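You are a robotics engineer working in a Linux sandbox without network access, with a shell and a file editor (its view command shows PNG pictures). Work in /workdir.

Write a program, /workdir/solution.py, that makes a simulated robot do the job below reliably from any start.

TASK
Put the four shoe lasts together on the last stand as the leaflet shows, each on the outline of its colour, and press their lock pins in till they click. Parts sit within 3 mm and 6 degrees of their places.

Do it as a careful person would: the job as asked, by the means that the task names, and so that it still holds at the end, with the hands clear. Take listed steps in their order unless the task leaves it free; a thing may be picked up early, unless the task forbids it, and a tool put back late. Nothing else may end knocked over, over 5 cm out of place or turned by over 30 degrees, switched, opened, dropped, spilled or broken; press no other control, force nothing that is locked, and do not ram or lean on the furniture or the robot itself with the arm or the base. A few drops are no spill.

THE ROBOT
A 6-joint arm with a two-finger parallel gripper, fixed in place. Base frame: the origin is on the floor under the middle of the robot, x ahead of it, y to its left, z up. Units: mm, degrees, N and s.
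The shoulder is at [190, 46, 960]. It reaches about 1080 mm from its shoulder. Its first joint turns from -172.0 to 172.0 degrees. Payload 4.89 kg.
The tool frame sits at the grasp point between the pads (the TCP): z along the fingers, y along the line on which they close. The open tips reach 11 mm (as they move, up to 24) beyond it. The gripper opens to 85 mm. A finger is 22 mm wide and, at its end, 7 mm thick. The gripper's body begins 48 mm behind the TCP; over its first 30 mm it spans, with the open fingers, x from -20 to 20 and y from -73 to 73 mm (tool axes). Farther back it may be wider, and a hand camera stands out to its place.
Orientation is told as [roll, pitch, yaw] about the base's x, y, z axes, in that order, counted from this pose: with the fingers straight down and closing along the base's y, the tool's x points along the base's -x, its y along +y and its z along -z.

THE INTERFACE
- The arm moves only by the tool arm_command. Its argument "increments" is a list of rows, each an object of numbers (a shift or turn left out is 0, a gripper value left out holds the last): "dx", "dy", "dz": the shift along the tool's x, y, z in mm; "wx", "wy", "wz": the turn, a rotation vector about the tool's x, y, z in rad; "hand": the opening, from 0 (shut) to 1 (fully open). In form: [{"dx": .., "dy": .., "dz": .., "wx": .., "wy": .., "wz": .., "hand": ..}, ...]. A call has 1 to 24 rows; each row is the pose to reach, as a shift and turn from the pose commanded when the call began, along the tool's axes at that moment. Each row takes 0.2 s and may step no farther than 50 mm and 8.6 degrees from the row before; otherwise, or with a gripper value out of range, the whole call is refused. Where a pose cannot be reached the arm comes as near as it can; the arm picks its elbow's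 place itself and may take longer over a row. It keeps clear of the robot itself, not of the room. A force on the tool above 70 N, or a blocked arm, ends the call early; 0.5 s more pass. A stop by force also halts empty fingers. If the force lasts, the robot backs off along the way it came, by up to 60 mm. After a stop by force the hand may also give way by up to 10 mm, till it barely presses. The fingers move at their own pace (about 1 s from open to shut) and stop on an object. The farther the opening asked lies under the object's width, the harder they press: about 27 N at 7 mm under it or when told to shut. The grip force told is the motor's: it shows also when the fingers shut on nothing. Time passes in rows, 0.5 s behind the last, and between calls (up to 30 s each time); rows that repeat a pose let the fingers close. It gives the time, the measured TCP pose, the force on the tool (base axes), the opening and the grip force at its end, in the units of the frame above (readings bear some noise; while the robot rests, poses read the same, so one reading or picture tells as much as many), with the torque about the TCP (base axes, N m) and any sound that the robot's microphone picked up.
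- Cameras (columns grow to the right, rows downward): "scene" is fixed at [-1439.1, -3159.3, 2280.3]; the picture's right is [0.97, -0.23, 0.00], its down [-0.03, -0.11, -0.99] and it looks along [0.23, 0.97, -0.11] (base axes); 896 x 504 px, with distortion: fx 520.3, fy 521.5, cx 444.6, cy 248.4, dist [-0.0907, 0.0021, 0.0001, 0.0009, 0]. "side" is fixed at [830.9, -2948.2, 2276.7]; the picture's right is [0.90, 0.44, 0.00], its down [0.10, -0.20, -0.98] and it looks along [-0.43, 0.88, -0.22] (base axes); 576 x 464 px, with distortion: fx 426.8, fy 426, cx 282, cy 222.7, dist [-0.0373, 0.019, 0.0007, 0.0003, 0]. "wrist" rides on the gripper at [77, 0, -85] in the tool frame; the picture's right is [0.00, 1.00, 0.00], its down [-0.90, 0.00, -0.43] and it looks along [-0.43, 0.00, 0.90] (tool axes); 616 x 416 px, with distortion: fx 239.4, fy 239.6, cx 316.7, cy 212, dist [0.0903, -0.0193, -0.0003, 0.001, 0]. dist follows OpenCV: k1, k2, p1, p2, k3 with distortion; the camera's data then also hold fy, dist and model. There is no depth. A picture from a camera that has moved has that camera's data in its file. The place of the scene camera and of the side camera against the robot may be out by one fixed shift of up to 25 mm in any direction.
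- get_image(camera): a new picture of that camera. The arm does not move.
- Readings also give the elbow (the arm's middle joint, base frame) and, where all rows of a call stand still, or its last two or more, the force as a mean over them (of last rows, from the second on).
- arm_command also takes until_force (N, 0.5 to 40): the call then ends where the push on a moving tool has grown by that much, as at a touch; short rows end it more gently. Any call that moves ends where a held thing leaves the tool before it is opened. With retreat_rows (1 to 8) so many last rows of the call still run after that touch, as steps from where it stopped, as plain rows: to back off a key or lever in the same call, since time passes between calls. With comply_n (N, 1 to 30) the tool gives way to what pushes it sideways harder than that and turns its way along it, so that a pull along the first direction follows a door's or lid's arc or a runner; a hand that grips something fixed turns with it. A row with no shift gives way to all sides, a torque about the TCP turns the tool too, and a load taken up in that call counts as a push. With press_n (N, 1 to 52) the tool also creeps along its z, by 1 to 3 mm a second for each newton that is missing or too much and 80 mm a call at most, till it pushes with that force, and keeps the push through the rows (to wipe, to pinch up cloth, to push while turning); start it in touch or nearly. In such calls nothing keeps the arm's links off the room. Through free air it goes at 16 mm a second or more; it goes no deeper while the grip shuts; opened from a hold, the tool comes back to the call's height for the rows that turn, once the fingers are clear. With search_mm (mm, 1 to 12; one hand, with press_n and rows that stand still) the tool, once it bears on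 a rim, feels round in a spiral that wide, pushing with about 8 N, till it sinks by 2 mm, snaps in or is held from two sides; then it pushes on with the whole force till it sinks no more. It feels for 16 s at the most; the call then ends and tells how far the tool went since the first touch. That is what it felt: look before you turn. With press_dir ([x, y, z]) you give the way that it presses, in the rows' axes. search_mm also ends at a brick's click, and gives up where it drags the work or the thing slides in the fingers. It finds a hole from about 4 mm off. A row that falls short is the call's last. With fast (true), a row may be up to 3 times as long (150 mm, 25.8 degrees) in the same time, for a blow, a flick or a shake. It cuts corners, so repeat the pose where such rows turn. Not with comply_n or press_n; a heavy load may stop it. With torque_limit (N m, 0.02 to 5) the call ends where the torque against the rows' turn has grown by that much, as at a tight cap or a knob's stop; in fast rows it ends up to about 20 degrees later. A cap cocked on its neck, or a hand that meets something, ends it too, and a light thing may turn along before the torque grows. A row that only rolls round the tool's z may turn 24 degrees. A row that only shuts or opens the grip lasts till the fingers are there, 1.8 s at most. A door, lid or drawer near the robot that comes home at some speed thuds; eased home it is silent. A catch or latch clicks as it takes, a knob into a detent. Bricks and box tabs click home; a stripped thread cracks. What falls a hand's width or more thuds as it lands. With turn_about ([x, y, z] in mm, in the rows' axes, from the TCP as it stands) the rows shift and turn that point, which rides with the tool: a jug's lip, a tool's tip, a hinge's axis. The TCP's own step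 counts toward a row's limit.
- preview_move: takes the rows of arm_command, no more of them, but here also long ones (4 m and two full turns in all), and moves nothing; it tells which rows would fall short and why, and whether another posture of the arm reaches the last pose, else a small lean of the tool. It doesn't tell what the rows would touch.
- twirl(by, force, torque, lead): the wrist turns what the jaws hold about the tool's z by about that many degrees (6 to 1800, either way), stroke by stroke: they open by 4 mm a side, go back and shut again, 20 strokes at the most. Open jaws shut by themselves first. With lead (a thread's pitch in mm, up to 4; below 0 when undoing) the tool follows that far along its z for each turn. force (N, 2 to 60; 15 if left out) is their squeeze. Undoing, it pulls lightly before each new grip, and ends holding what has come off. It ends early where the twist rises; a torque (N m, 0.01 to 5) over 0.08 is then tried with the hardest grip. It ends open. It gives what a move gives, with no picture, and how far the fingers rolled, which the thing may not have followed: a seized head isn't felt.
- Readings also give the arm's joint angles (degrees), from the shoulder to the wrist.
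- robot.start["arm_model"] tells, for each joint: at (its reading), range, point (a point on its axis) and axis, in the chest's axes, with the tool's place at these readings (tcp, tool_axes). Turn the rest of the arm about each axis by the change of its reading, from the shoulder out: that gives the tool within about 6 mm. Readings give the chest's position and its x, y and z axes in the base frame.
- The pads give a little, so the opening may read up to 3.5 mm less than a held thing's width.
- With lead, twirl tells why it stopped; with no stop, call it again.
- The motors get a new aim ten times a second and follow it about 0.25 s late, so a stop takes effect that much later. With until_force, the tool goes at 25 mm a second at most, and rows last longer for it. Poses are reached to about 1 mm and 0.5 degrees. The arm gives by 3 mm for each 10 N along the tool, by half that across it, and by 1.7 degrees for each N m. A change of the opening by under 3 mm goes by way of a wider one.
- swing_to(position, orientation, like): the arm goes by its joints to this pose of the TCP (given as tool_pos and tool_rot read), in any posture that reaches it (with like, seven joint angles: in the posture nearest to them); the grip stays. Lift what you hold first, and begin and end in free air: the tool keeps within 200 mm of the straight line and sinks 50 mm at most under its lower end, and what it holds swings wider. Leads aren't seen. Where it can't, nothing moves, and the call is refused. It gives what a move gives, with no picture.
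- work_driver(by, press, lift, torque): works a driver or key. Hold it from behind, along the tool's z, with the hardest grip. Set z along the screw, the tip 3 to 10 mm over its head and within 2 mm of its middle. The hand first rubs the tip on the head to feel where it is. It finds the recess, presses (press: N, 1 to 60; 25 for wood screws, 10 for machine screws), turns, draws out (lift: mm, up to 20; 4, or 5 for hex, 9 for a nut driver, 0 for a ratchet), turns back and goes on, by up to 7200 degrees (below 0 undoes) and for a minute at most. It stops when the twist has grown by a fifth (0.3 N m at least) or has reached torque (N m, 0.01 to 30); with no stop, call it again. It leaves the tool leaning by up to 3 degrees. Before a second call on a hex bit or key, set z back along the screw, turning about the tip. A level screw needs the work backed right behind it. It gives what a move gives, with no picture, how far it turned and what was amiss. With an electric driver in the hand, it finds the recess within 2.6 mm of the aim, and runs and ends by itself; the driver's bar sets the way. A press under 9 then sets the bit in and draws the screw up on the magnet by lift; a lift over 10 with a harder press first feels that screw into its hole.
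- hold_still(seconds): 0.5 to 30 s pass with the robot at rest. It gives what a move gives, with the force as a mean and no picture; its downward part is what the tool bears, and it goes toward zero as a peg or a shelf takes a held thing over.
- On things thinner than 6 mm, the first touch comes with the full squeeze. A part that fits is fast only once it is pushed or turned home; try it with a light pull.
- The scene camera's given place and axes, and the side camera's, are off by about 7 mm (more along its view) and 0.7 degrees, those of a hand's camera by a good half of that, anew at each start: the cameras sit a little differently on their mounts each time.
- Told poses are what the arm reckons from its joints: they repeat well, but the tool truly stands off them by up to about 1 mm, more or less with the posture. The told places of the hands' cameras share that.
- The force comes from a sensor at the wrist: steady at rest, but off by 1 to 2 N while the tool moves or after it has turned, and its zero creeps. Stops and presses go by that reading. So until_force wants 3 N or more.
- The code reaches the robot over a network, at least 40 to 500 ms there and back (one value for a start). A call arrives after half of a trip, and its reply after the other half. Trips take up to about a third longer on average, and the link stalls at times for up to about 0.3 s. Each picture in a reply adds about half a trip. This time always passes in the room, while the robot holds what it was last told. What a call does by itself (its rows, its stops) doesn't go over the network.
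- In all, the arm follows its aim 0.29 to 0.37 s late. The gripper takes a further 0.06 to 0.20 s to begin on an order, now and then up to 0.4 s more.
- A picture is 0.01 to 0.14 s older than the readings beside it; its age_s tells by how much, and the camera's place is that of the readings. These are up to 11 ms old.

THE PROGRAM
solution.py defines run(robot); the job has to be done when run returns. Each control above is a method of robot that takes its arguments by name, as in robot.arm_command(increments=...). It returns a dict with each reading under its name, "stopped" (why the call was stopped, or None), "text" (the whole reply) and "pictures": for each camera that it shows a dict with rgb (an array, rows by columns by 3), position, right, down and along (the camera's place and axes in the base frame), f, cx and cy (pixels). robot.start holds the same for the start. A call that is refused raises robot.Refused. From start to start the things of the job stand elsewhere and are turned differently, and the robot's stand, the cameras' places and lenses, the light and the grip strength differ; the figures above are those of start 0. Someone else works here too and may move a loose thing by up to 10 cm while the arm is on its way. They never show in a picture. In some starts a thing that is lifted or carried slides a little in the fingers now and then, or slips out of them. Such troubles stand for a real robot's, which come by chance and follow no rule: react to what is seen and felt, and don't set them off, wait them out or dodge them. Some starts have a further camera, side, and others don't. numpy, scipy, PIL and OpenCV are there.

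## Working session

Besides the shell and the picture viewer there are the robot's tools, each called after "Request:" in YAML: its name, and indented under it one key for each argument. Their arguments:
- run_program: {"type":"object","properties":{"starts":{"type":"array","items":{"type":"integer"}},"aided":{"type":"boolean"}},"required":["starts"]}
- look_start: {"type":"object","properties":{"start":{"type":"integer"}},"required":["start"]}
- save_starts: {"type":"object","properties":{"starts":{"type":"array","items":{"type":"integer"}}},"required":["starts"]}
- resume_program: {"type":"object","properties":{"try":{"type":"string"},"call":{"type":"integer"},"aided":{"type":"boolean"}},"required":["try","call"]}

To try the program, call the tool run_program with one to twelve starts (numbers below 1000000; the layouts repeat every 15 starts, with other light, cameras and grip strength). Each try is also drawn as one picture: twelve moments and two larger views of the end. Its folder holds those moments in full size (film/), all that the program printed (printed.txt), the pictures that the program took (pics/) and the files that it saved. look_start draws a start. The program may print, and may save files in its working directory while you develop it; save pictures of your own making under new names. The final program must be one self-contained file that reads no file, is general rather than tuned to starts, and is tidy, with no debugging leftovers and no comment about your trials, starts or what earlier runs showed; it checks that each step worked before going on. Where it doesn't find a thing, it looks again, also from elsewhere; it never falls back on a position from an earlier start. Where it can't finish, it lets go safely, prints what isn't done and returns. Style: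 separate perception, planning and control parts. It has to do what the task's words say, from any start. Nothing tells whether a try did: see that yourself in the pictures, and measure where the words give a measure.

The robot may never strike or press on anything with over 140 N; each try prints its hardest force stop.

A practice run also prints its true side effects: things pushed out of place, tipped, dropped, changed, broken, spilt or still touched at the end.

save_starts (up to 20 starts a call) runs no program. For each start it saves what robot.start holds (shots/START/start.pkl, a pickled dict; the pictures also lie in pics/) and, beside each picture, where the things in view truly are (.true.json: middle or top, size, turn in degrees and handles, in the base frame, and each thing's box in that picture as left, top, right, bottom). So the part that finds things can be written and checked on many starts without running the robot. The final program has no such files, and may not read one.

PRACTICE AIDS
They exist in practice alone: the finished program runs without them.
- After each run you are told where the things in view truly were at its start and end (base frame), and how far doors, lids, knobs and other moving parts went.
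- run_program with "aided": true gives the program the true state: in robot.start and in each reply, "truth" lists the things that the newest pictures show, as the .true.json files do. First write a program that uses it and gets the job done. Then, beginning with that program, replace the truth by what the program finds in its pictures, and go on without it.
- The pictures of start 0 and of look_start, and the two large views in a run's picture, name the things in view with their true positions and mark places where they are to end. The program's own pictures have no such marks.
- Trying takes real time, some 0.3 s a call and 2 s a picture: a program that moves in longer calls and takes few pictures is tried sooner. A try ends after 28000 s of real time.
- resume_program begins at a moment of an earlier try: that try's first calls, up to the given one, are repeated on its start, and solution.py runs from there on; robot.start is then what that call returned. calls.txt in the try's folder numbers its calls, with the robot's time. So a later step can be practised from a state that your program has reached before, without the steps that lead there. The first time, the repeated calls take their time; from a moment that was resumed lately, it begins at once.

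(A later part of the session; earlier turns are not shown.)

View /workdir/m.png

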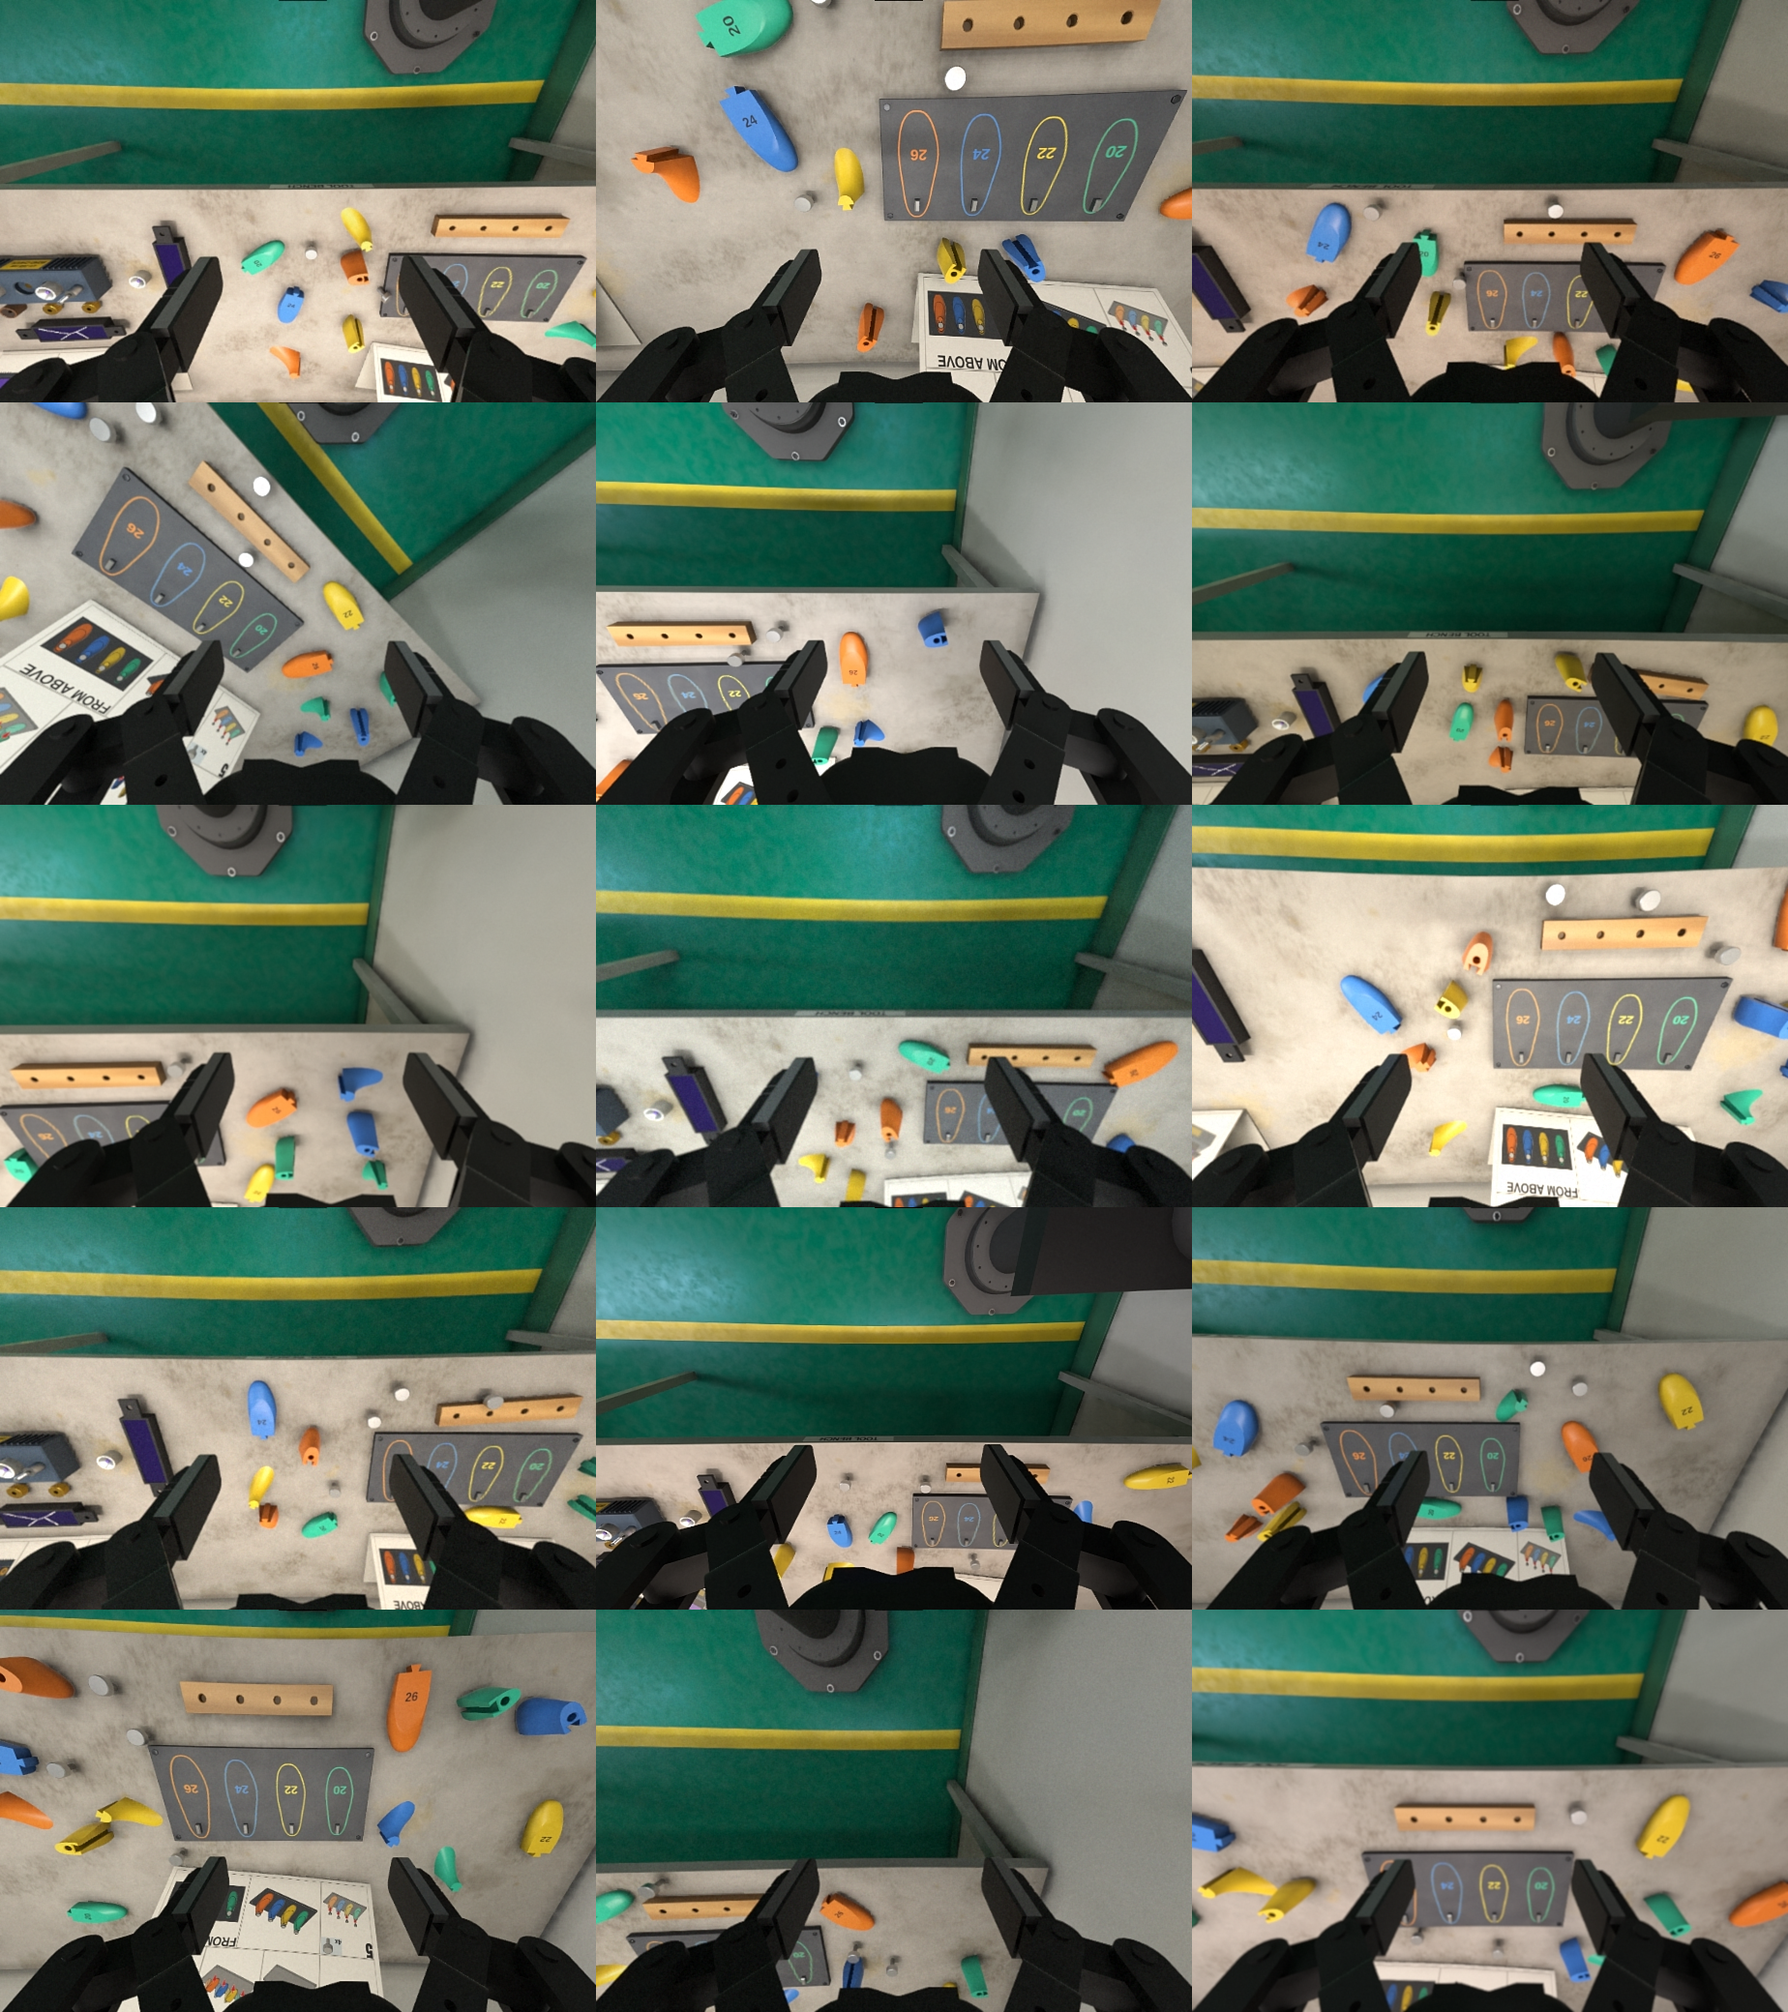

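```bash
mkdir -p /workdir/dev; cd /workdir; cat > dev/base.py <<'EOF'
import numpy as np, cv2, pickle, os, time
from scipy.spatial.transform import Rotation as Rot
R0 = np.diag([-1.0, 1.0, -1.0])
def rot_of(rpy): return Rot.from_euler('xyz', rpy, degrees=True).as_matrix() @ R0
def rpy_of(R): return Rot.from_matrix(R @ R0).as_euler('xyz', degrees=True)
class Arm:
    def __init__(s, robot):
        s.r = robot; s.last = robot.start; s.sync(); s.n = 0; s.log=[]
    def sync(s):
        s.p = np.array(s.last['tool_pos'], float); s.R = rot_of(s.last['tool_rot'])
    def rows(s, poses):
        out = []
        for p, R, h in poses:
            d = s.R.T @ (p - s.p); w = Rot.from_matrix(s.R.T @ R).as_rotvec()
            row = dict(zip(('dx','dy','dz','wx','wy','wz'), map(float, [*d, *w])))
            if h is not None: row['hand'] = float(h)
            out.append(row)
        return out
    def move(s, p, R=None, hand=None, step=45, ang=8, hold=0, **kw):
        p = np.array(p, float); R = s.R if R is None else R
        w = Rot.from_matrix(s.R.T @ R).as_rotvec()
        n = int(max(1, np.ceil(np.linalg.norm(p - s.p)/step), np.ceil(np.degrees(np.linalg.norm(w))/ang)))
        poses = [(s.p + (p - s.p)*k/n, s.R @ Rot.from_rotvec(w*k/n).as_matrix(), hand) for k in range(1, n+1)]
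        poses += [poses[-1]]*hold
        while poses:
            c, poses = poses[:20], poses[20:]
            s.last = s.r.arm_command(increments=s.rows(c), **kw)
            s.p, s.R = c[-1][0], c[-1][1]
            if s.last['stopped']:
                print('STOP', s.last['stopped']); s.sync(); break
        return s.last
    def snap(s, name=None):
        r = s.r.get_image(camera='wrist')
        name = name or 'v%03d' % s.n; s.n += 1
        pickle.dump(r, open(name + '.pkl', 'wb'))
        return r
EOF
cat > dev/e1.py <<'EOF'
def run(robot):
    print(os.getcwd(), os.listdir('.'), os.path.exists('/workdir/dev'), os.cpu_count())
    print([a for a in dir(robot) if not a.startswith('_')])
    a = Arm(robot)
    print(robot.start.get('truth'))
    t=time.time()
    r = a.move([700,-100,1050], rot_of([0,0,0])); print(r['text'], list(r['pictures']), time.time()-t)
    r=a.snap(); print(r['text'], time.time()-t); print(r.get('truth'))
    for p,rpy in [([800,-135,1000],[0,-30,0]),([850,-135,1000],[0,-50,0]),([880,-220,1000],[0,-55,0]),([880,-50,1000],[0,-55,0]),([880,-220,930],[0,-45,0]),([880,-50,930],[0,-45,0])]:
        r=a.move(p, rot_of(rpy)); print(r['text']); a.snap()
EOF
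cat dev/base.py dev/e1.py > solution.py
```

```text
(no output)
```

Request:
look_start:
  start: 12

```text
t: 0.0
tool_pos: [603.7, -13.2, 1061.3]
tool_rot: [0.0, 0.0, 0.0]
contact_force: [0.0, 0.0, 0.0]
ft_torque: [0.0, 0.0, 0.0]
finger_gap: 85.2
grasp_force: 0.0
joint angles: [-15.6, 5.9, 0.0, 95.8, 101.7, 90.0, -15.6]
elbow: [103.9, -4.8, 1383.0]
chest position: [-0.1, 0.1, 959.9]
chest axes: [[1.0, 0.0004, 0.0], [-0.0004, 1.0, 0.0], [0.0, 0.0, 1.0]]
pictures: runs/002_start12/pics/000_scene.png, runs/002_start12/pics/000_wrist.png
```

View /workdir/runs/002_start12/pics/000_wrist.png

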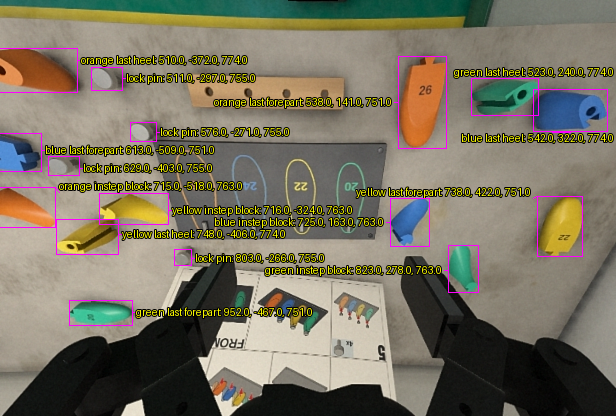

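View /workdir/runs/002_start12/pics/000_scene.png

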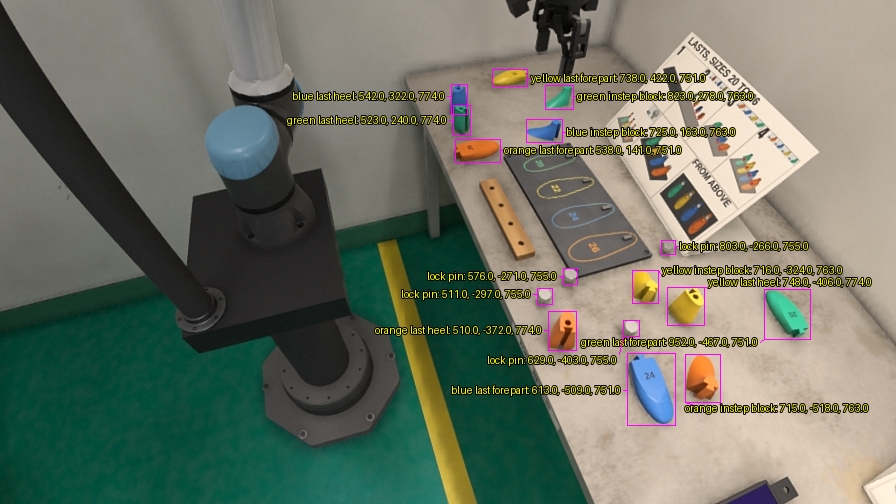

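```bash
cd /workdir; python -c "
import pickle, json, glob, numpy as np, cv2, scipy
ims=[]
for i in range(15):
    s=pickle.load(open(f'shots/{i}/start.pkl','rb'))
    w=s['pictures']['scene']
    print(i,w['rgb'].shape,w['f'],w['position'],w['along'])
    ims.append(cv2.resize(w['rgb'][:,:,::-1],(640,360),interpolation=cv2.INTER_AREA))
    import sys; sys.path.insert(0,'dev'); from base import *
    w=s['pictures']['wrist'];R=rot_of(s['tool_rot']); print('    ',(R.T@(w['position']-s['tool_pos'])).round(1),(R.T@w['along']).round(3),(R.T@w['right']).round(3))
M=np.vstack([np.hstack(ims[r*3:r*3+3]) for r in range(5)])
cv2.imwrite('m.png',M)
"
```

```text
0 (504, 896, 3) 520.3 [-1439.1 -3159.3  2280.3] [ 0.2295  0.9669 -0.1112]
     [ 77.   -0.  -84.4] [-0.43   0.     0.903] [0.001 1.    0.   ]
1 (504, 896, 3) 445.1 [-1650.3 -2750.6  2185.4] [ 0.2492  0.9667 -0.0584]
     [ 76.9  -0.3 -84.5] [-0.43  -0.001  0.903] [0.    1.    0.001]
2 (504, 896, 3) 461.5 [-1508.2 -2774.   2285.2] [ 0.2607  0.9599 -0.1027]
     [ 76.6  -0.4 -84.6] [-0.43   0.001  0.903] [-0.001  1.    -0.002]
3 (504, 896, 3) 408.1 [ 233.9 -499.7 1432.5] [ 0.4201  0.0083 -0.9074]
     [ 77.4  -0.4 -84.9] [-0.429  0.001  0.903] [ 0.     1.    -0.001]
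4 (504, 896, 3) 432.0 [ 400.8 -624.4 1281.5] [ 0.0245  0.7708 -0.6367]
     [ 75.8   0.  -84.1] [-0.43   0.001  0.903] [ 0.     1.    -0.001]
5 (504, 896, 3) 421.5 [ 397.8 -634.9 1433.1] [-0.0679  0.4536 -0.8886]
     [ 77.    0.6 -84.8] [-0.43  -0.     0.903] [0.001 1.    0.001]
6 (504, 896, 3) 447.9 [-1095.9 -2792.   2289.2] [ 0.1237  0.9837 -0.1302]
     [ 77.5   0.4 -84.3] [-0.43  -0.002  0.903] [0.    1.    0.002]
7 (504, 896, 3) 514.2 [-1351.2 -3175.6  2297.2] [ 0.2103  0.9703 -0.1195]
     [ 76.5   0.4 -84.7] [-0.43   0.     0.903] [0.002 1.    0.   ]
8 (504, 896, 3) 390.3 [  52.6 -623.  1283.5] [ 0.0761  0.814  -0.5759]
     [ 77.   -0.2 -84.5] [-0.43   0.     0.903] [-0.  1. -0.]
9 (504, 896, 3) 450.7 [-1262.5 -2657.6  2269.7] [ 0.1855  0.9768 -0.107 ]
     [ 76.4  -0.4 -84.6] [-0.43   0.001  0.903] [-0.     1.    -0.001]
10 (504, 896, 3) 418.9 [ 404.1 -633.  1274.5] [ 0.1234  0.5144 -0.8486]
     [ 78.2   0.4 -83.8] [-0.429 -0.001  0.903] [0.    1.    0.001]
11 (504, 896, 3) 508.4 [ -854.1 -3285.5  2197.6] [ 0.0802  0.9917 -0.1004]
     [ 76.3  -0.6 -84.6] [-0.429  0.001  0.903] [-0.     1.    -0.001]
12 (504, 896, 3) 431.4 [ 225.9 -630.6 1436.4] [ 0.1768  0.5843 -0.7921]
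     [ 76.9  -0.1 -84.6] [-0.43  -0.002  0.903] [0.    1.    0.002]
13 (504, 896, 3) 622.0 [-1776.2 -3526.   2342.1] [ 0.3606  0.926  -0.1116]
     [ 76.2  -0.1 -84.6] [-0.431 -0.     0.903] [0. 1. 0.]
14 (504, 896, 3) 390.2 [ 418.7 -499.6 1435.3] [ 0.5647  0.0119 -0.8252]
     [ 76.2  -0.2 -84.5] [-0.43  -0.001  0.903] [-0.001  1.     0.   ]
```

View /workdir/m.png

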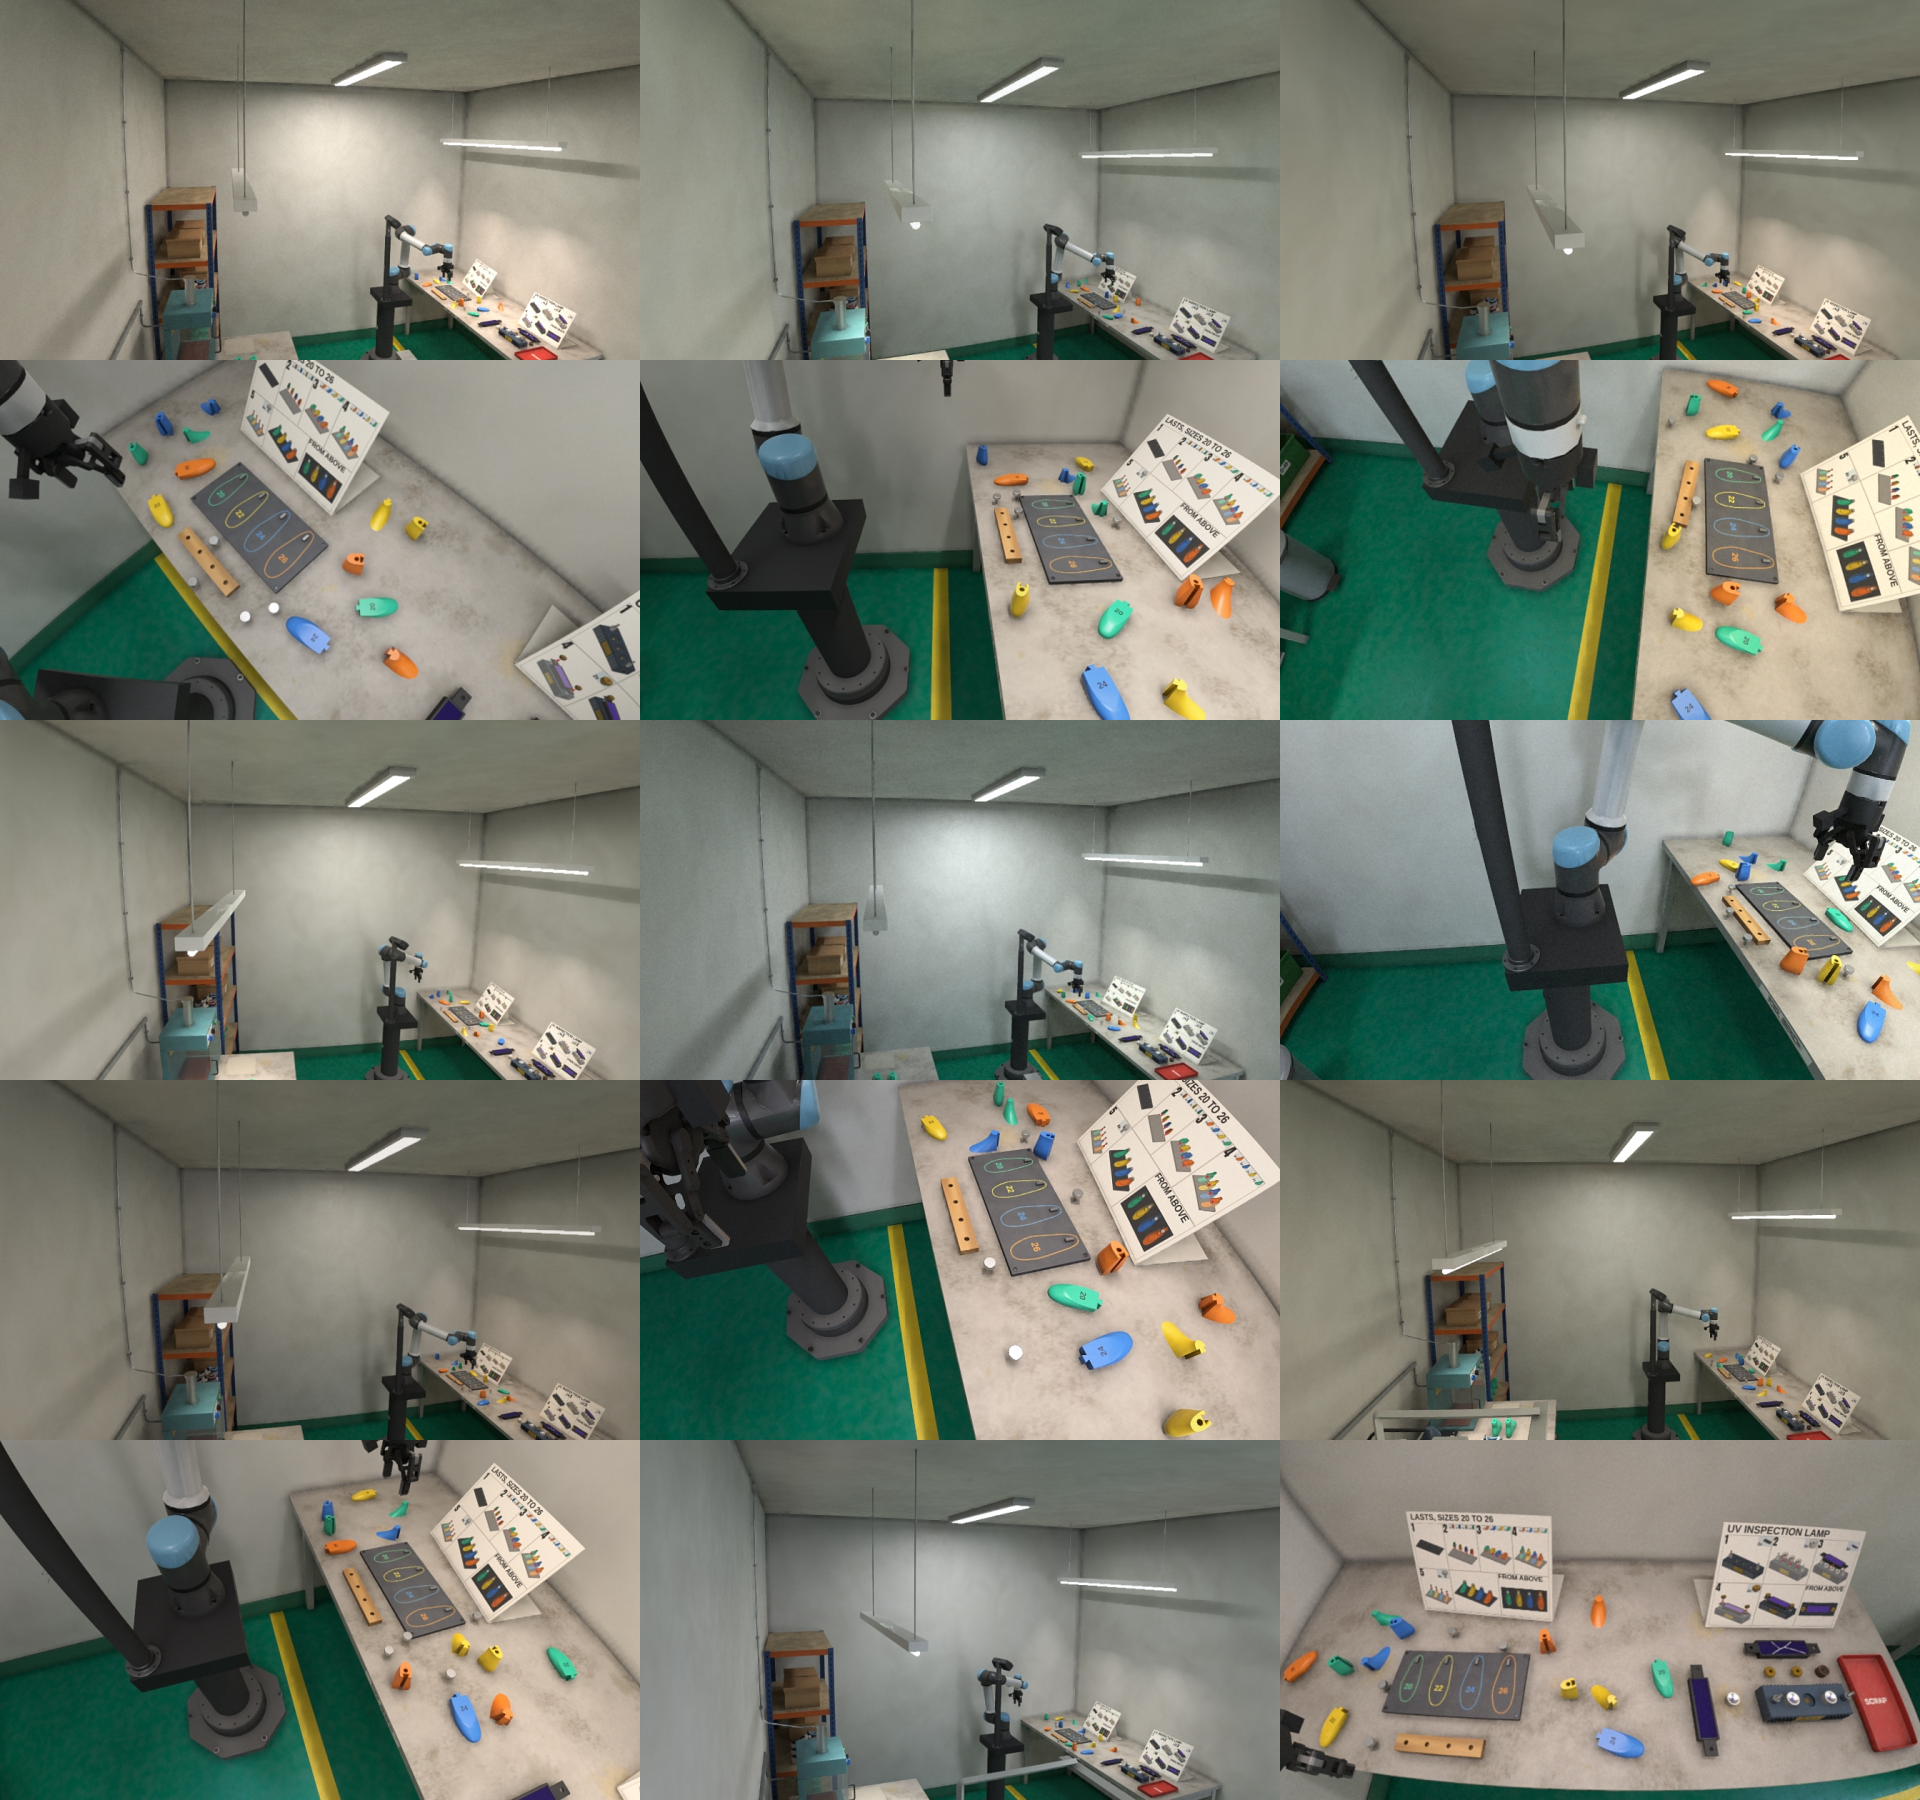

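```bash
cd /workdir; cat > dev/e1.py <<'EOF'
def run(robot):
    print(os.getcwd(), os.listdir('.'), os.path.exists('/workdir/dev'), os.cpu_count())
    a = Arm(robot)
    print(robot.start.get('truth'))
    t=time.time()
    r = a.move([680,-90,1000], rot_of([0,0,0])); print(r['text'], list(r['pictures']), time.time()-t)
    r=a.snap(); print(r['text'], time.time()-t); print(r.get('truth'))
    for p,rpy in [([720,-90,950],[0,-50,0]),([780,-90,920],[0,-65,0]),([810,0,930],[0,-65,0]),([810,-160,930],[0,-65,0]),([770,0,850],[0,-55,0]),([770,-160,850],[0,-55,0]),([700,-90,850],[0,-25,0]),([720,-90,800],[0,-25,0]),([700,-90,790],[0,-50,0]),([700,-90,950],[0,0,0])]:
        r=a.move(p, rot_of(rpy)); print(r['text']); a.snap()
    print(time.time()-t)
EOF
cat dev/base.py dev/e1.py > solution.py
```

```text
(no output)
```

Request:
run_program:
  starts: [12]
  aided: true

```text
start 12: the program ran to its end; ended at 29 s after 22 calls; force stops 0; side effects: none; picture: runs/003_start12/film.png
truly, at the start (base frame, mm): green last heel middle [523.0, 240.0, 774.0], turned -53.0 degrees; green last forepart middle [952.0, -467.0, 751.0], turned 78.0 degrees; green instep block middle [823.0, 278.0, 763.0], turned -174.0 degrees; yellow last heel middle [748.0, -406.0, 774.0], turned 87.0 degrees; yellow last forepart middle [738.0, 422.0, 751.0], turned 180.0 degrees; yellow instep block middle [716.0, -324.0, 763.0], turned 58.0 degrees; blue last heel middle [542.0, 322.0, 774.0], turned 40.0 degrees; blue last forepart middle [613.0, -509.0, 751.0], turned -98.0 degrees; blue instep block middle [725.0, 163.0, 763.0], turned 143.0 degrees; orange last heel middle [510.0, -372.0, 774.0], turned -116.0 degrees; orange last forepart middle [538.0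, 141.0, 751.0], turned 4.0 degrees; orange instep block middle [715.0, -518.0, 763.0], turned 44.0 degrees; lock pin middle [511.0, -297.0, 755.0], turned 99.0 degrees; lock pin middle [576.0, -271.0, 755.0], turned -21.0 degrees; lock pin middle [629.0, -403.0, 755.0], turned -107.0 degrees; lock pin middle [803.0, -266.0, 755.0], turned 76.0 degrees
truly, at the end (base frame, mm): green last heel middle [523.0, 240.0, 774.0], turned -53.0 degrees; green last forepart middle [952.0, -467.0, 751.0], turned 78.0 degrees; green instep block middle [823.0, 278.0, 763.0], turned -174.0 degrees; yellow last heel middle [748.0, -406.0, 774.0], turned 87.0 degrees; yellow last forepart middle [738.0, 422.0, 751.0], turned 180.0 degrees; yellow instep block middle [716.0, -324.0, 763.0], turned 58.0 degrees; blue last heel middle [542.0, 322.0, 774.0], turned 40.0 degrees; blue last forepart middle [613.0, -509.0, 751.0], turned -98.0 degrees; blue instep block middle [725.0, 163.0, 763.0], turned 143.0 degrees; orange last heel middle [510.0, -372.0, 774.0], turned -116.0 degrees; orange last forepart middle [538.0, 141.0, 751.0], turned 4.0 degrees; orange instep block middle [715.0, -518.0, 763.0], turned 44.0 degrees; lock pin middle [511.0, -297.0, 755.0], turned 99.0 degrees; lock pin middle [576.0, -271.0, 755.0], turned -21.0 degrees; lock pin middle [629.0, -403.0, 755.0], turned -107.0 degrees; lock pin middle [803.0, -266.0, 755.0], turned 76.0 degrees
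4, 850.1]
tool_rot: [-0.3, -55.0, 0.3]
contact_force: [0.0, -1.0, -1.3]
ft_torque: [0.14, -0.09, 0.05]
finger_gap: 85.2
grasp_force: 0.1
joint angles: [-15.2, 42.9, 0.0, 115.3, 212.2, 77.6, -9.0]
elbow: [341.0, -68.9, 1272.1]
joints allow a turn about the tool's z of: [180.0, -160.0]
chest position: [-0.1, 0.2, 959.9]
chest axes: [[1.0, 0.0001, 0.0], [-0.0001, 1.0, 0.0], [0.0, 0.0, 1.0]]
t: 17.3
tool_pos: [769.9, -160.0, 850.3]
tool_rot: [-0.1, -55.0, 0.4]
contact_force: [0.3, -0.6, -1.5]
ft_torque: [0.13, -0.07, -0.02]
finger_gap: 85.2
grasp_force: 0.1
joint angles: [-31.9, 43.5, 0.0, 111.9, 205.8, 64.2, -19.9]
elbow: [312.1, -148.8, 1268.0]
joints allow a turn about the tool's z of: [190.0, -150.0]
chest position: [-0.1, -0.0, 959.9]
chest axes: [[1.0, -0.0001, 0.0], [0.0001, 1.0, 0.0], [0.0, 0.0, 1.0]]
t: 19.9
tool_pos: [699.8, -89.9, 849.6]
tool_rot: [-0.1, -25.2, 0.2]
contact_force: [-0.4, -0.3, -1.1]
ft_torque: [0.08, -0.1, -0.04]
finger_gap: 85.2
grasp_force: 0.1
joint angles: [-23.8, 27.2, 0.0, 114.8, 165.3, 80.1, -21.9]
elbow: [240.1, -72.2, 1338.1]
joints allow a turn about the tool's z of: [190.0, -150.0]
chest position: [-0.1, 0.1, 959.9]
chest axes: [[1.0, 0.0001, 0.0], [-0.0001, 1.0, 0.0], [0.0, 0.0, 1.0]]
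t: 22.0
tool_pos: [720.0, -89.9, 799.9]
tool_rot: [-0.1, -25.2, 0.2]
contact_force: [0.1, -0.6, -0.4]
ft_torque: [0.13, 0.04, 0.01]
finger_gap: 85.2
grasp_force: 0.1
joint angles: [-22.9, 34.9, 0.0, 112.2, 170.5, 80.5, -21.1]
elbow: [287.1, -87.9, 1308.0]
joints allow a turn about the tool's z of: [190.0, -150.0]
chest position: [-0.1, 0.1, 959.9]
chest axes: [[1.0, 0.0, 0.0], [0.0, 1.0, 0.0], [0.0, 0.0, 1.0]]
t: 24.6
tool_pos: [700.0, -90.6, 790.2]
tool_rot: [0.0, -49.8, -0.1]
contact_force: [0.4, -0.6, -1.4]
ft_torque: [0.13, -0.05, 0.0]
finger_gap: 85.2
grasp_force: 0.0
joint angles: [-28.0, 45.2, 0.0, 124.0, 215.5, 69.0, -18.9]
elbow: [330.1, -136.1, 1259.3]
joints allow a turn about the tool's z of: [190.0, -150.0]
chest position: [-0.1, 0.1, 959.9]
chest axes: [[1.0, 0.0, 0.0], [0.0, 1.0, 0.0], [0.0, 0.0, 1.0]]
t: 27.8
tool_pos: [699.9, -89.9, 950.4]
tool_rot: [0.0, -0.1, 0.1]
contact_force: [0.4, -0.7, -1.0]
ft_torque: [0.11, 0.04, -0.01]
finger_gap: 85.2
grasp_force: 0.1
joint angles: [-20.0, 23.9, 0.0, 89.6, 113.6, 90.0, -20.0]
elbow: [224.0, -52.0, 1349.1]
joints allow a turn about the tool's z of: [190.0, -150.0]
chest position: [-0.1, 0.1, 959.9]
chest axes: [[1.0, 0.0, 0.0], [0.0, 1.0, 0.0], [0.0, 0.0, 1.0]]
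24.223536252975464
```

```bash
cd /workdir/runs/003_start12; ls -R . | head -80; head -c 7000 printed.txt; cat calls.txt
```

```text
.:
calls.txt
film
film.png
pics
printed.txt
solution.py
v000.pkl
v001.pkl
v002.pkl
v003.pkl
v004.pkl
v005.pkl
v006.pkl
v007.pkl
v008.pkl
v009.pkl
v010.pkl

./film:
00_0s.png
01_5s.png
02_5s.png
03_12s.png
04_12s.png
05_17s.png
06_17s.png
07_22s.png
08_22s.png
09_28s.png
10_28s.png
11_29s.png

./pics:
000_scene.json
000_scene.png
000_wrist.json
000_wrist.png
002_wrist.json
002_wrist.png
004_wrist.json
004_wrist.png
007_wrist.json
007_wrist.png
009_wrist.json
009_wrist.png
012_wrist.json
012_wrist.png
014_wrist.json
014_wrist.png
017_wrist.json
017_wrist.png
019_wrist.json
019_wrist.png
021_wrist.json
021_wrist.png
024_wrist.json
024_wrist.png
027_wrist.json
027_wrist.png
/workdir/runs/003_start12 ['.link', 'solution.py', 'printed.txt', 'pics'] True 2
[{'name': 'green last heel', 'centre': [523.0, 240.0, 774.0], 'size': [40.0, 37.0, 68.0], 'yaw': -53.0, 'tilt': 0, 'foot_top_z': [740.0, 808.0]}, {'name': 'green last forepart', 'centre': [952.0, -467.0, 751.0], 'size': [103.0, 47.0, 22.0], 'yaw': 78.0, 'tilt': 0, 'foot_top_z': [740.0, 762.0]}, {'name': 'green instep block', 'centre': [823.0, 278.0, 763.0], 'size': [74.0, 39.0, 46.0], 'yaw': -174.0, 'tilt': 0, 'foot_top_z': [740.0, 786.0]}, {'name': 'yellow last heel', 'centre': [748.0, -406.0, 774.0], 'size': [42.0, 40.0, 68.0], 'yaw': 87.0, 'tilt': 0, 'foot_top_z': [740.0, 808.0]}, {'name': 'yellow last forepart', 'centre': [738.0, 422.0, 751.0], 'size': [108.0, 50.0, 22.0], 'yaw': 180.0, 'tilt': 0, 'foot_top_z': [740.0, 762.0]}, {'name': 'yellow instep block', 'centre': [716.0, -324.0, 763.0], 'size': [78.0, 41.0, 46.0], 'yaw': 58.0, 'tilt': 0, 'foot_top_z': [740.0, 786.0]}, {'name': 'blue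 last heel', 'centre': [542.0, 322.0, 774.0], 'size': [45.0, 42.0, 68.0], 'yaw': 40.0, 'tilt': 0, 'foot_top_z': [740.0, 808.0]}, {'name': 'blue last forepart', 'centre': [613.0, -509.0, 751.0], 'size': [114.0, 53.0, 22.0], 'yaw': -98.0, 'tilt': 0, 'foot_top_z': [740.0, 762.0]}, {'name': 'blue instep block', 'centre': [725.0, 163.0, 763.0], 'size': [82.0, 44.0, 46.0], 'yaw': 143.0, 'tilt': 0, 'foot_top_z': [740.0, 786.0]}, {'name': 'orange last heel', 'centre': [510.0, -372.0, 774.0], 'size': [47.0, 44.0, 68.0], 'yaw': -116.0, 'tilt': 0, 'foot_top_z': [740.0, 808.0]}, {'name': 'orange last forepart', 'centre': [538.0, 141.0, 751.0], 'size': [119.0, 55.0, 22.0], 'yaw': 4.0, 'tilt': 0, 'foot_top_z': [740.0, 762.0]}, {'name': 'orange instep block', 'centre': [715.0, -518.0, 763.0], 'size': [86.0, 46.0, 46.0], 'yaw': 44.0, 'tilt': 0, 'foot_top_z': [740.0, 786.0]}, {'name': 'lock pin', 'centre': [511.0, -297.0, 755.0], 'size': [25.0, 25.0, 31.0], 'yaw': 99.0, 'tilt': 0, 'foot_top_z': [740.0, 771.0]}, {'name': 'lock pin', 'centre': [576.0, -271.0, 755.0], 'size': [25.0, 25.0, 31.0], 'yaw': -21.0, 'tilt': 0, 'foot_top_z': [740.0, 771.0]}, {'name': 'lock pin', 'centre': [629.0, -403.0, 755.0], 'size': [25.0, 25.0, 31.0], 'yaw': -107.0, 'tilt': 0, 'foot_top_z': [740.0, 771.0]}, {'name': 'lock pin', 'centre': [803.0, -266.0, 755.0], 'size': [25.0, 25.0, 31.0], 'yaw': 76.0, 'tilt': 0, 'foot_top_z': [740.0, 771.0]}]
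t: 1.5
tool_pos: [680.2, -90.5, 999.9]
tool_rot: [0.1, 0.2, 0.0]
contact_force: [0.2, -0.5, 0.2]
ft_torque: [0.06, 0.04, 0.01]
finger_gap: 85.2
grasp_force: 0.0
joint angles: [-20.6, 19.2, 0.0, 88.5, 107.5, 90.0, -20.7]
elbow: [193.1, -42.8, 1360.9]
joints allow a turn about the tool's z of: [190.0, -150.0]
chest position: [0.0, -0.0, 959.9]
chest axes: [[1.0, -0.0001, -0.0001], [0.0001, 1.0, 0.0], [0.0001, 0.0, 1.0]] [] 1.00929856300354
taken 2.014101505279541
[{'name': 'green last heel', 'centre': [523.0, 240.0, 774.0], 'size': [40.0, 37.0, 68.0], 'yaw': -53.0, 'tilt': 0, 'foot_top_z': [740.0, 808.0]}, {'name': 'green last forepart', 'centre': [952.0, -467.0, 751.0], 'size': [103.0, 47.0, 22.0], 'yaw': 78.0, 'tilt': 0, 'foot_top_z': [740.0, 762.0]}, {'name': 'green instep block', 'centre': [823.0, 278.0, 763.0], 'size': [74.0, 39.0, 46.0], 'yaw': -174.0, 'tilt': 0, 'foot_top_z': [740.0, 786.0]}, {'name': 'yellow last heel', 'centre': [748.0, -406.0, 774.0], 'size': [42.0, 40.0, 68.0], 'yaw': 87.0, 'tilt': 0, 'foot_top_z': [740.0, 808.0]}, {'name': 'yellow last forepart', 'centre': [738.0, 422.0, 751.0], 'size': [108.0, 50.0, 22.0], 'yaw': 180.0, 'tilt': 0, 'foot_top_z': [740.0, 762.0]}, {'name': 'yellow instep block', 'centre': [716.0, -324.0, 763.0], 'size': [78.0, 41.0, 46.0], 'yaw': 58.0, 'tilt': 0, 'foot_top_z': [740.0, 786.0]}, {'name': 'blue last heel', 'centre': [542.0, 322.0, 774.0], 'size': [45.0, 42.0, 68.0], 'yaw': 40.0, 'tilt': 0, 'foot_top_z': [740.0, 808.0]}, {'name': 'blue last forepart', 'centre': [613.0, -509.0, 751.0], 'size': [114.0, 53.0, 22.0], 'yaw': -98.0, 'tilt': 0, 'foot_top_z': [740.0, 762.0]}, {'name': 'blue instep block', 'centre': [725.0, 163.0, 763.0], 'size': [82.0, 44.0, 46.0], 'yaw': 143.0, 'tilt': 0, 'foot_top_z': [740.0, 786.0]}, {'name':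 'orange last heel', 'centre': [510.0, -372.0, 774.0], 'size': [47.0, 44.0, 68.0], 'yaw': -116.0, 'tilt': 0, 'foot_top_z': [740.0, 808.0]}, {'name': 'orange last forepart', 'centre': [538.0, 141.0, 751.0], 'size': [119.0, 55.0, 22.0], 'yaw': 4.0, 'tilt': 0, 'foot_top_z': [740.0, 762.0]}, {'name': 'orange instep block', 'centre': [715.0, -518.0, 763.0], 'size': [86.0, 46.0, 46.0], 'yaw': 44.0, 'tilt': 0, 'foot_top_z': [740.0, 786.0]}, {'name': 'lock pin', 'centre': [511.0, -297.0, 755.0], 'size': [25.0, 25.0, 31.0], 'yaw': 99.0, 'tilt': 0, 'foot_top_z': [740.0, 771.0]}, {'name': 'lock pin', 'centre': [576.0, -271.0, 755.0], 'size': [25.0, 25.0, 31.0], 'yaw': -21.0, 'tilt': 0, 'foot_top_z': [740.0, 771.0]}, {'name': 'lock pin', 'centre': [629.0, -403.0, 755.0], 'size': [25.0, 25.0, 31.0], 'yaw': -107.0, 'tilt': 0, 'foot_top_z': [740.0, 771.0]}, {'name': 'lock pin', 'centre': [803.0, -266.0, 755.0], 'size': [25.0, 25.0, 31.0], 'yaw': 76.0, 'tilt': 0, 'foot_top_z': [740.0, 771.0]}]
t: 4.7
tool_pos: [719.6, -89.9, 949.9]
tool_rot: [0.0, -49.6, -0.2]
contact_force: [0.5, -0.1, -0.8]
ft_torque: [0.03, 0.01, -0.05]
finger_gap: 85.2
grasp_force: 0.1
joint angles: [-26.7, 22.9, 0.0, 121.1, 190.5, 70.1, -17.9]
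elbow: [211.1, -68.1, 1352.0]
joints allow a turn about the tool's z of: [190.0, -150.0]
chest position: [-0.1, 0.1, 959.9]
chest axes: [[1.0, 0.0, 0.0], [0.0, 1.0, 0.0], [0.0, 0.0, 1.0]]
t: 7.0
tool_pos: [779.7, -90.3, 919.9]
tool_rot: [-0.5, -64.7, 0.4]
contact_force: [-0.1, -1.0, -1.0]
ft_torque: [0.12, -0.06, 0.04]
finger_gap: 85.2
grasp_force: 0.1
joint angles: [-25.4, 39.8, 0.0, 114.1, 216.2, 67.3, -11.7]
elbow: [308.1, -110.0, 1287.1]
joints allow a turn about the tool's z of: [180.0, -160.0]
chest position: [0.0, 0.1, 959.9]
chest axes: [[1.0, 0.0, -0.0001], [0.0, 1.0, 0.0], [0.0001, 0.0, 1.0]]
t: 9.4
tool_pos: [810.0, 0.9, 930.3]
tool_rot: [0.1, -64.8, 0.0]
contact_force: [-0.2, -0.7, -1.3]
ft_torque: [0.12, -0.1, 0.0]
finger_gap: 85.2
grasp_force: 0.1
joint angles: [-14.6, 40.4, 0.0, 109.8, 214.4, 76.8, -6.3]
elbow: [329.1, -62.9, 1282.9]
joints allow a turn about the tool's z of: [180.0, -160.0]
chest position: [-0.1, 0.2, 959.9]
chest axes: [[1.0, 0.0001, 0.0], [-0.0001, 1.0, 0.0], [0.0, 0.0, 1.0]]
t: 12.0
tool_pos: [810.1, -160.4, 930.2]
tool_rot: [0.3, -64.8, -0.1]
contact_force: [0.9, -0.5, -1.2]
ft_torque: [0.1, -0.03, -0.04]
finger_gap: 85.2
grasp_force: 0.0
joint angles: [-30.8, 41.6, 0.0, 106.3, 209.2, 62.2, -14.2]
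elbow: [306.1, -139.0, 1277.8]
joints allow a turn about the tool's z of: [190.0, -160.0]
chest position: [-0.1, -0.0, 959.9]
chest axes: [[1.0, -0.0001, 0.0], [0.0001, 1.0, 0.0], [0.0, 0.0, 1.0]]
t: 14.8
tool_pos: [769.7, -0.4, 850.1]
tool_rot: [-0.3, -55.0, 0.3]
contact_force: [0.0, -1.0, -1.3]
ft_torque: 1 1.5 s arm_command
2 2.0 s get_image
3 4.7 s arm_command
4 5.2 s get_image
5 7.0 s arm_command
6 7.4 s get_image
7 9.4 s arm_command
8 9.8 s get_image
9 12.0 s arm_command
10 12.5 s get_image
11 14.8 s arm_command
12 15.2 s get_image
13 17.3 s arm_command
14 17.8 s get_image
15 19.9 s arm_command
16 20.3 s get_image
17 22.0 s arm_command
18 22.5 s get_image
19 24.6 s arm_command
20 25.0 s get_image
21 27.8 s arm_command
22 28.3 s get_image
```

View /workdir/runs/003_start12/film.png

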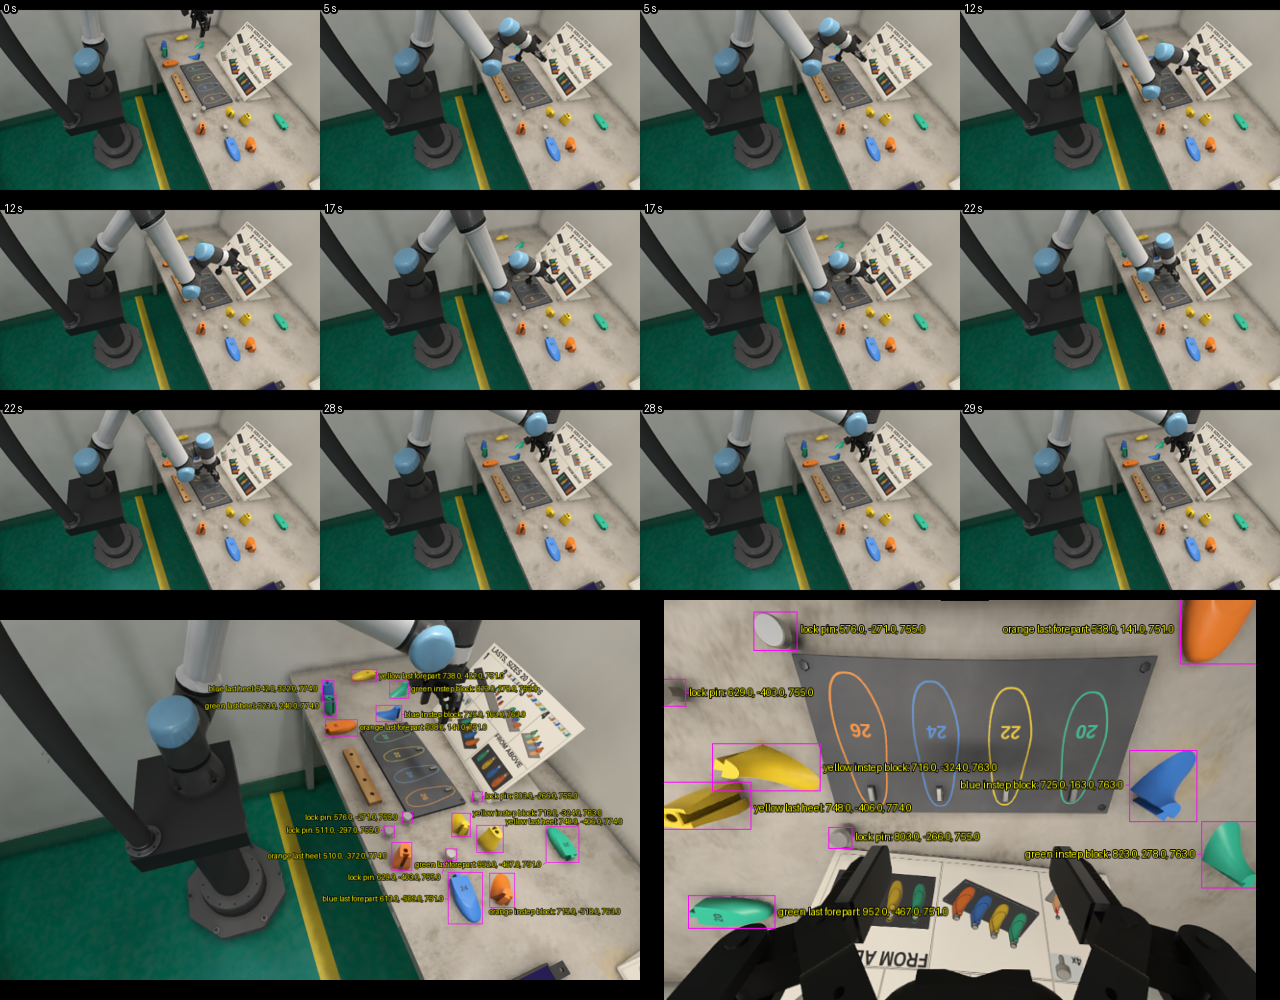

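```bash
cd /workdir; cat > dev/mont.py <<'EOF'
import sys,pickle,cv2,numpy as np
# usage: mont.py cols scale rot files...
cols=int(sys.argv[1]); sc=float(sys.argv[2]); rot=int(sys.argv[3]); ims=[]
for f in sys.argv[4:]:
    if f.endswith('.pkl'): im=pickle.load(open(f,'rb'))['pictures']['wrist']['rgb'][:,:,::-1]
    else: im=cv2.imread(f)
    if rot: im=im[::-1,::-1]
    im=cv2.resize(im,None,fx=sc,fy=sc,interpolation=cv2.INTER_CUBIC if sc>=1 else cv2.INTER_AREA)
    cv2.putText(im,f.split('/')[-1][:-4],(5,15),0,0.5,(0,0,255),1)
    if ims and im.shape!=ims[0].shape: im=cv2.resize(im,ims[0].shape[1::-1])
    ims.append(im)
while len(ims)%cols: ims.append(ims[0]*0)
cv2.imwrite('/workdir/m.png',np.vstack([np.hstack(ims[i:i+cols]) for i in range(0,len(ims),cols)]))
EOF
python dev/mont.py 2 1.5 1 runs/003_start12/v00[1-6].pkl; python -c "
import pickle
r=pickle.load(open('runs/003_start12/v001.pkl','rb'));print({k:v for k,v in r.items() if k not in('pictures','truth')}); print({k:v for k,v in r['pictures']['wrist'].items() if k!='rgb'})"
```

```text
{'stopped': None, 'text': 'taken', 'taken': ''}
{'position': array([605.9, -89.9, 945.8]), 'right': array([ 0.0039,  1.    , -0.0013]), 'down': array([2.557e-01, 3.000e-04, 9.667e-01]), 'along': array([ 0.9667, -0.0042, -0.2557]), 'f': 239.4, 'cx': 316.7, 'cy': 212.0, 'fy': 239.6, 'dist': array([ 0.0903, -0.0193, -0.0003,  0.001 ,  0.    ]), 'model': 'radial', 'age_s': 0.02}
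```

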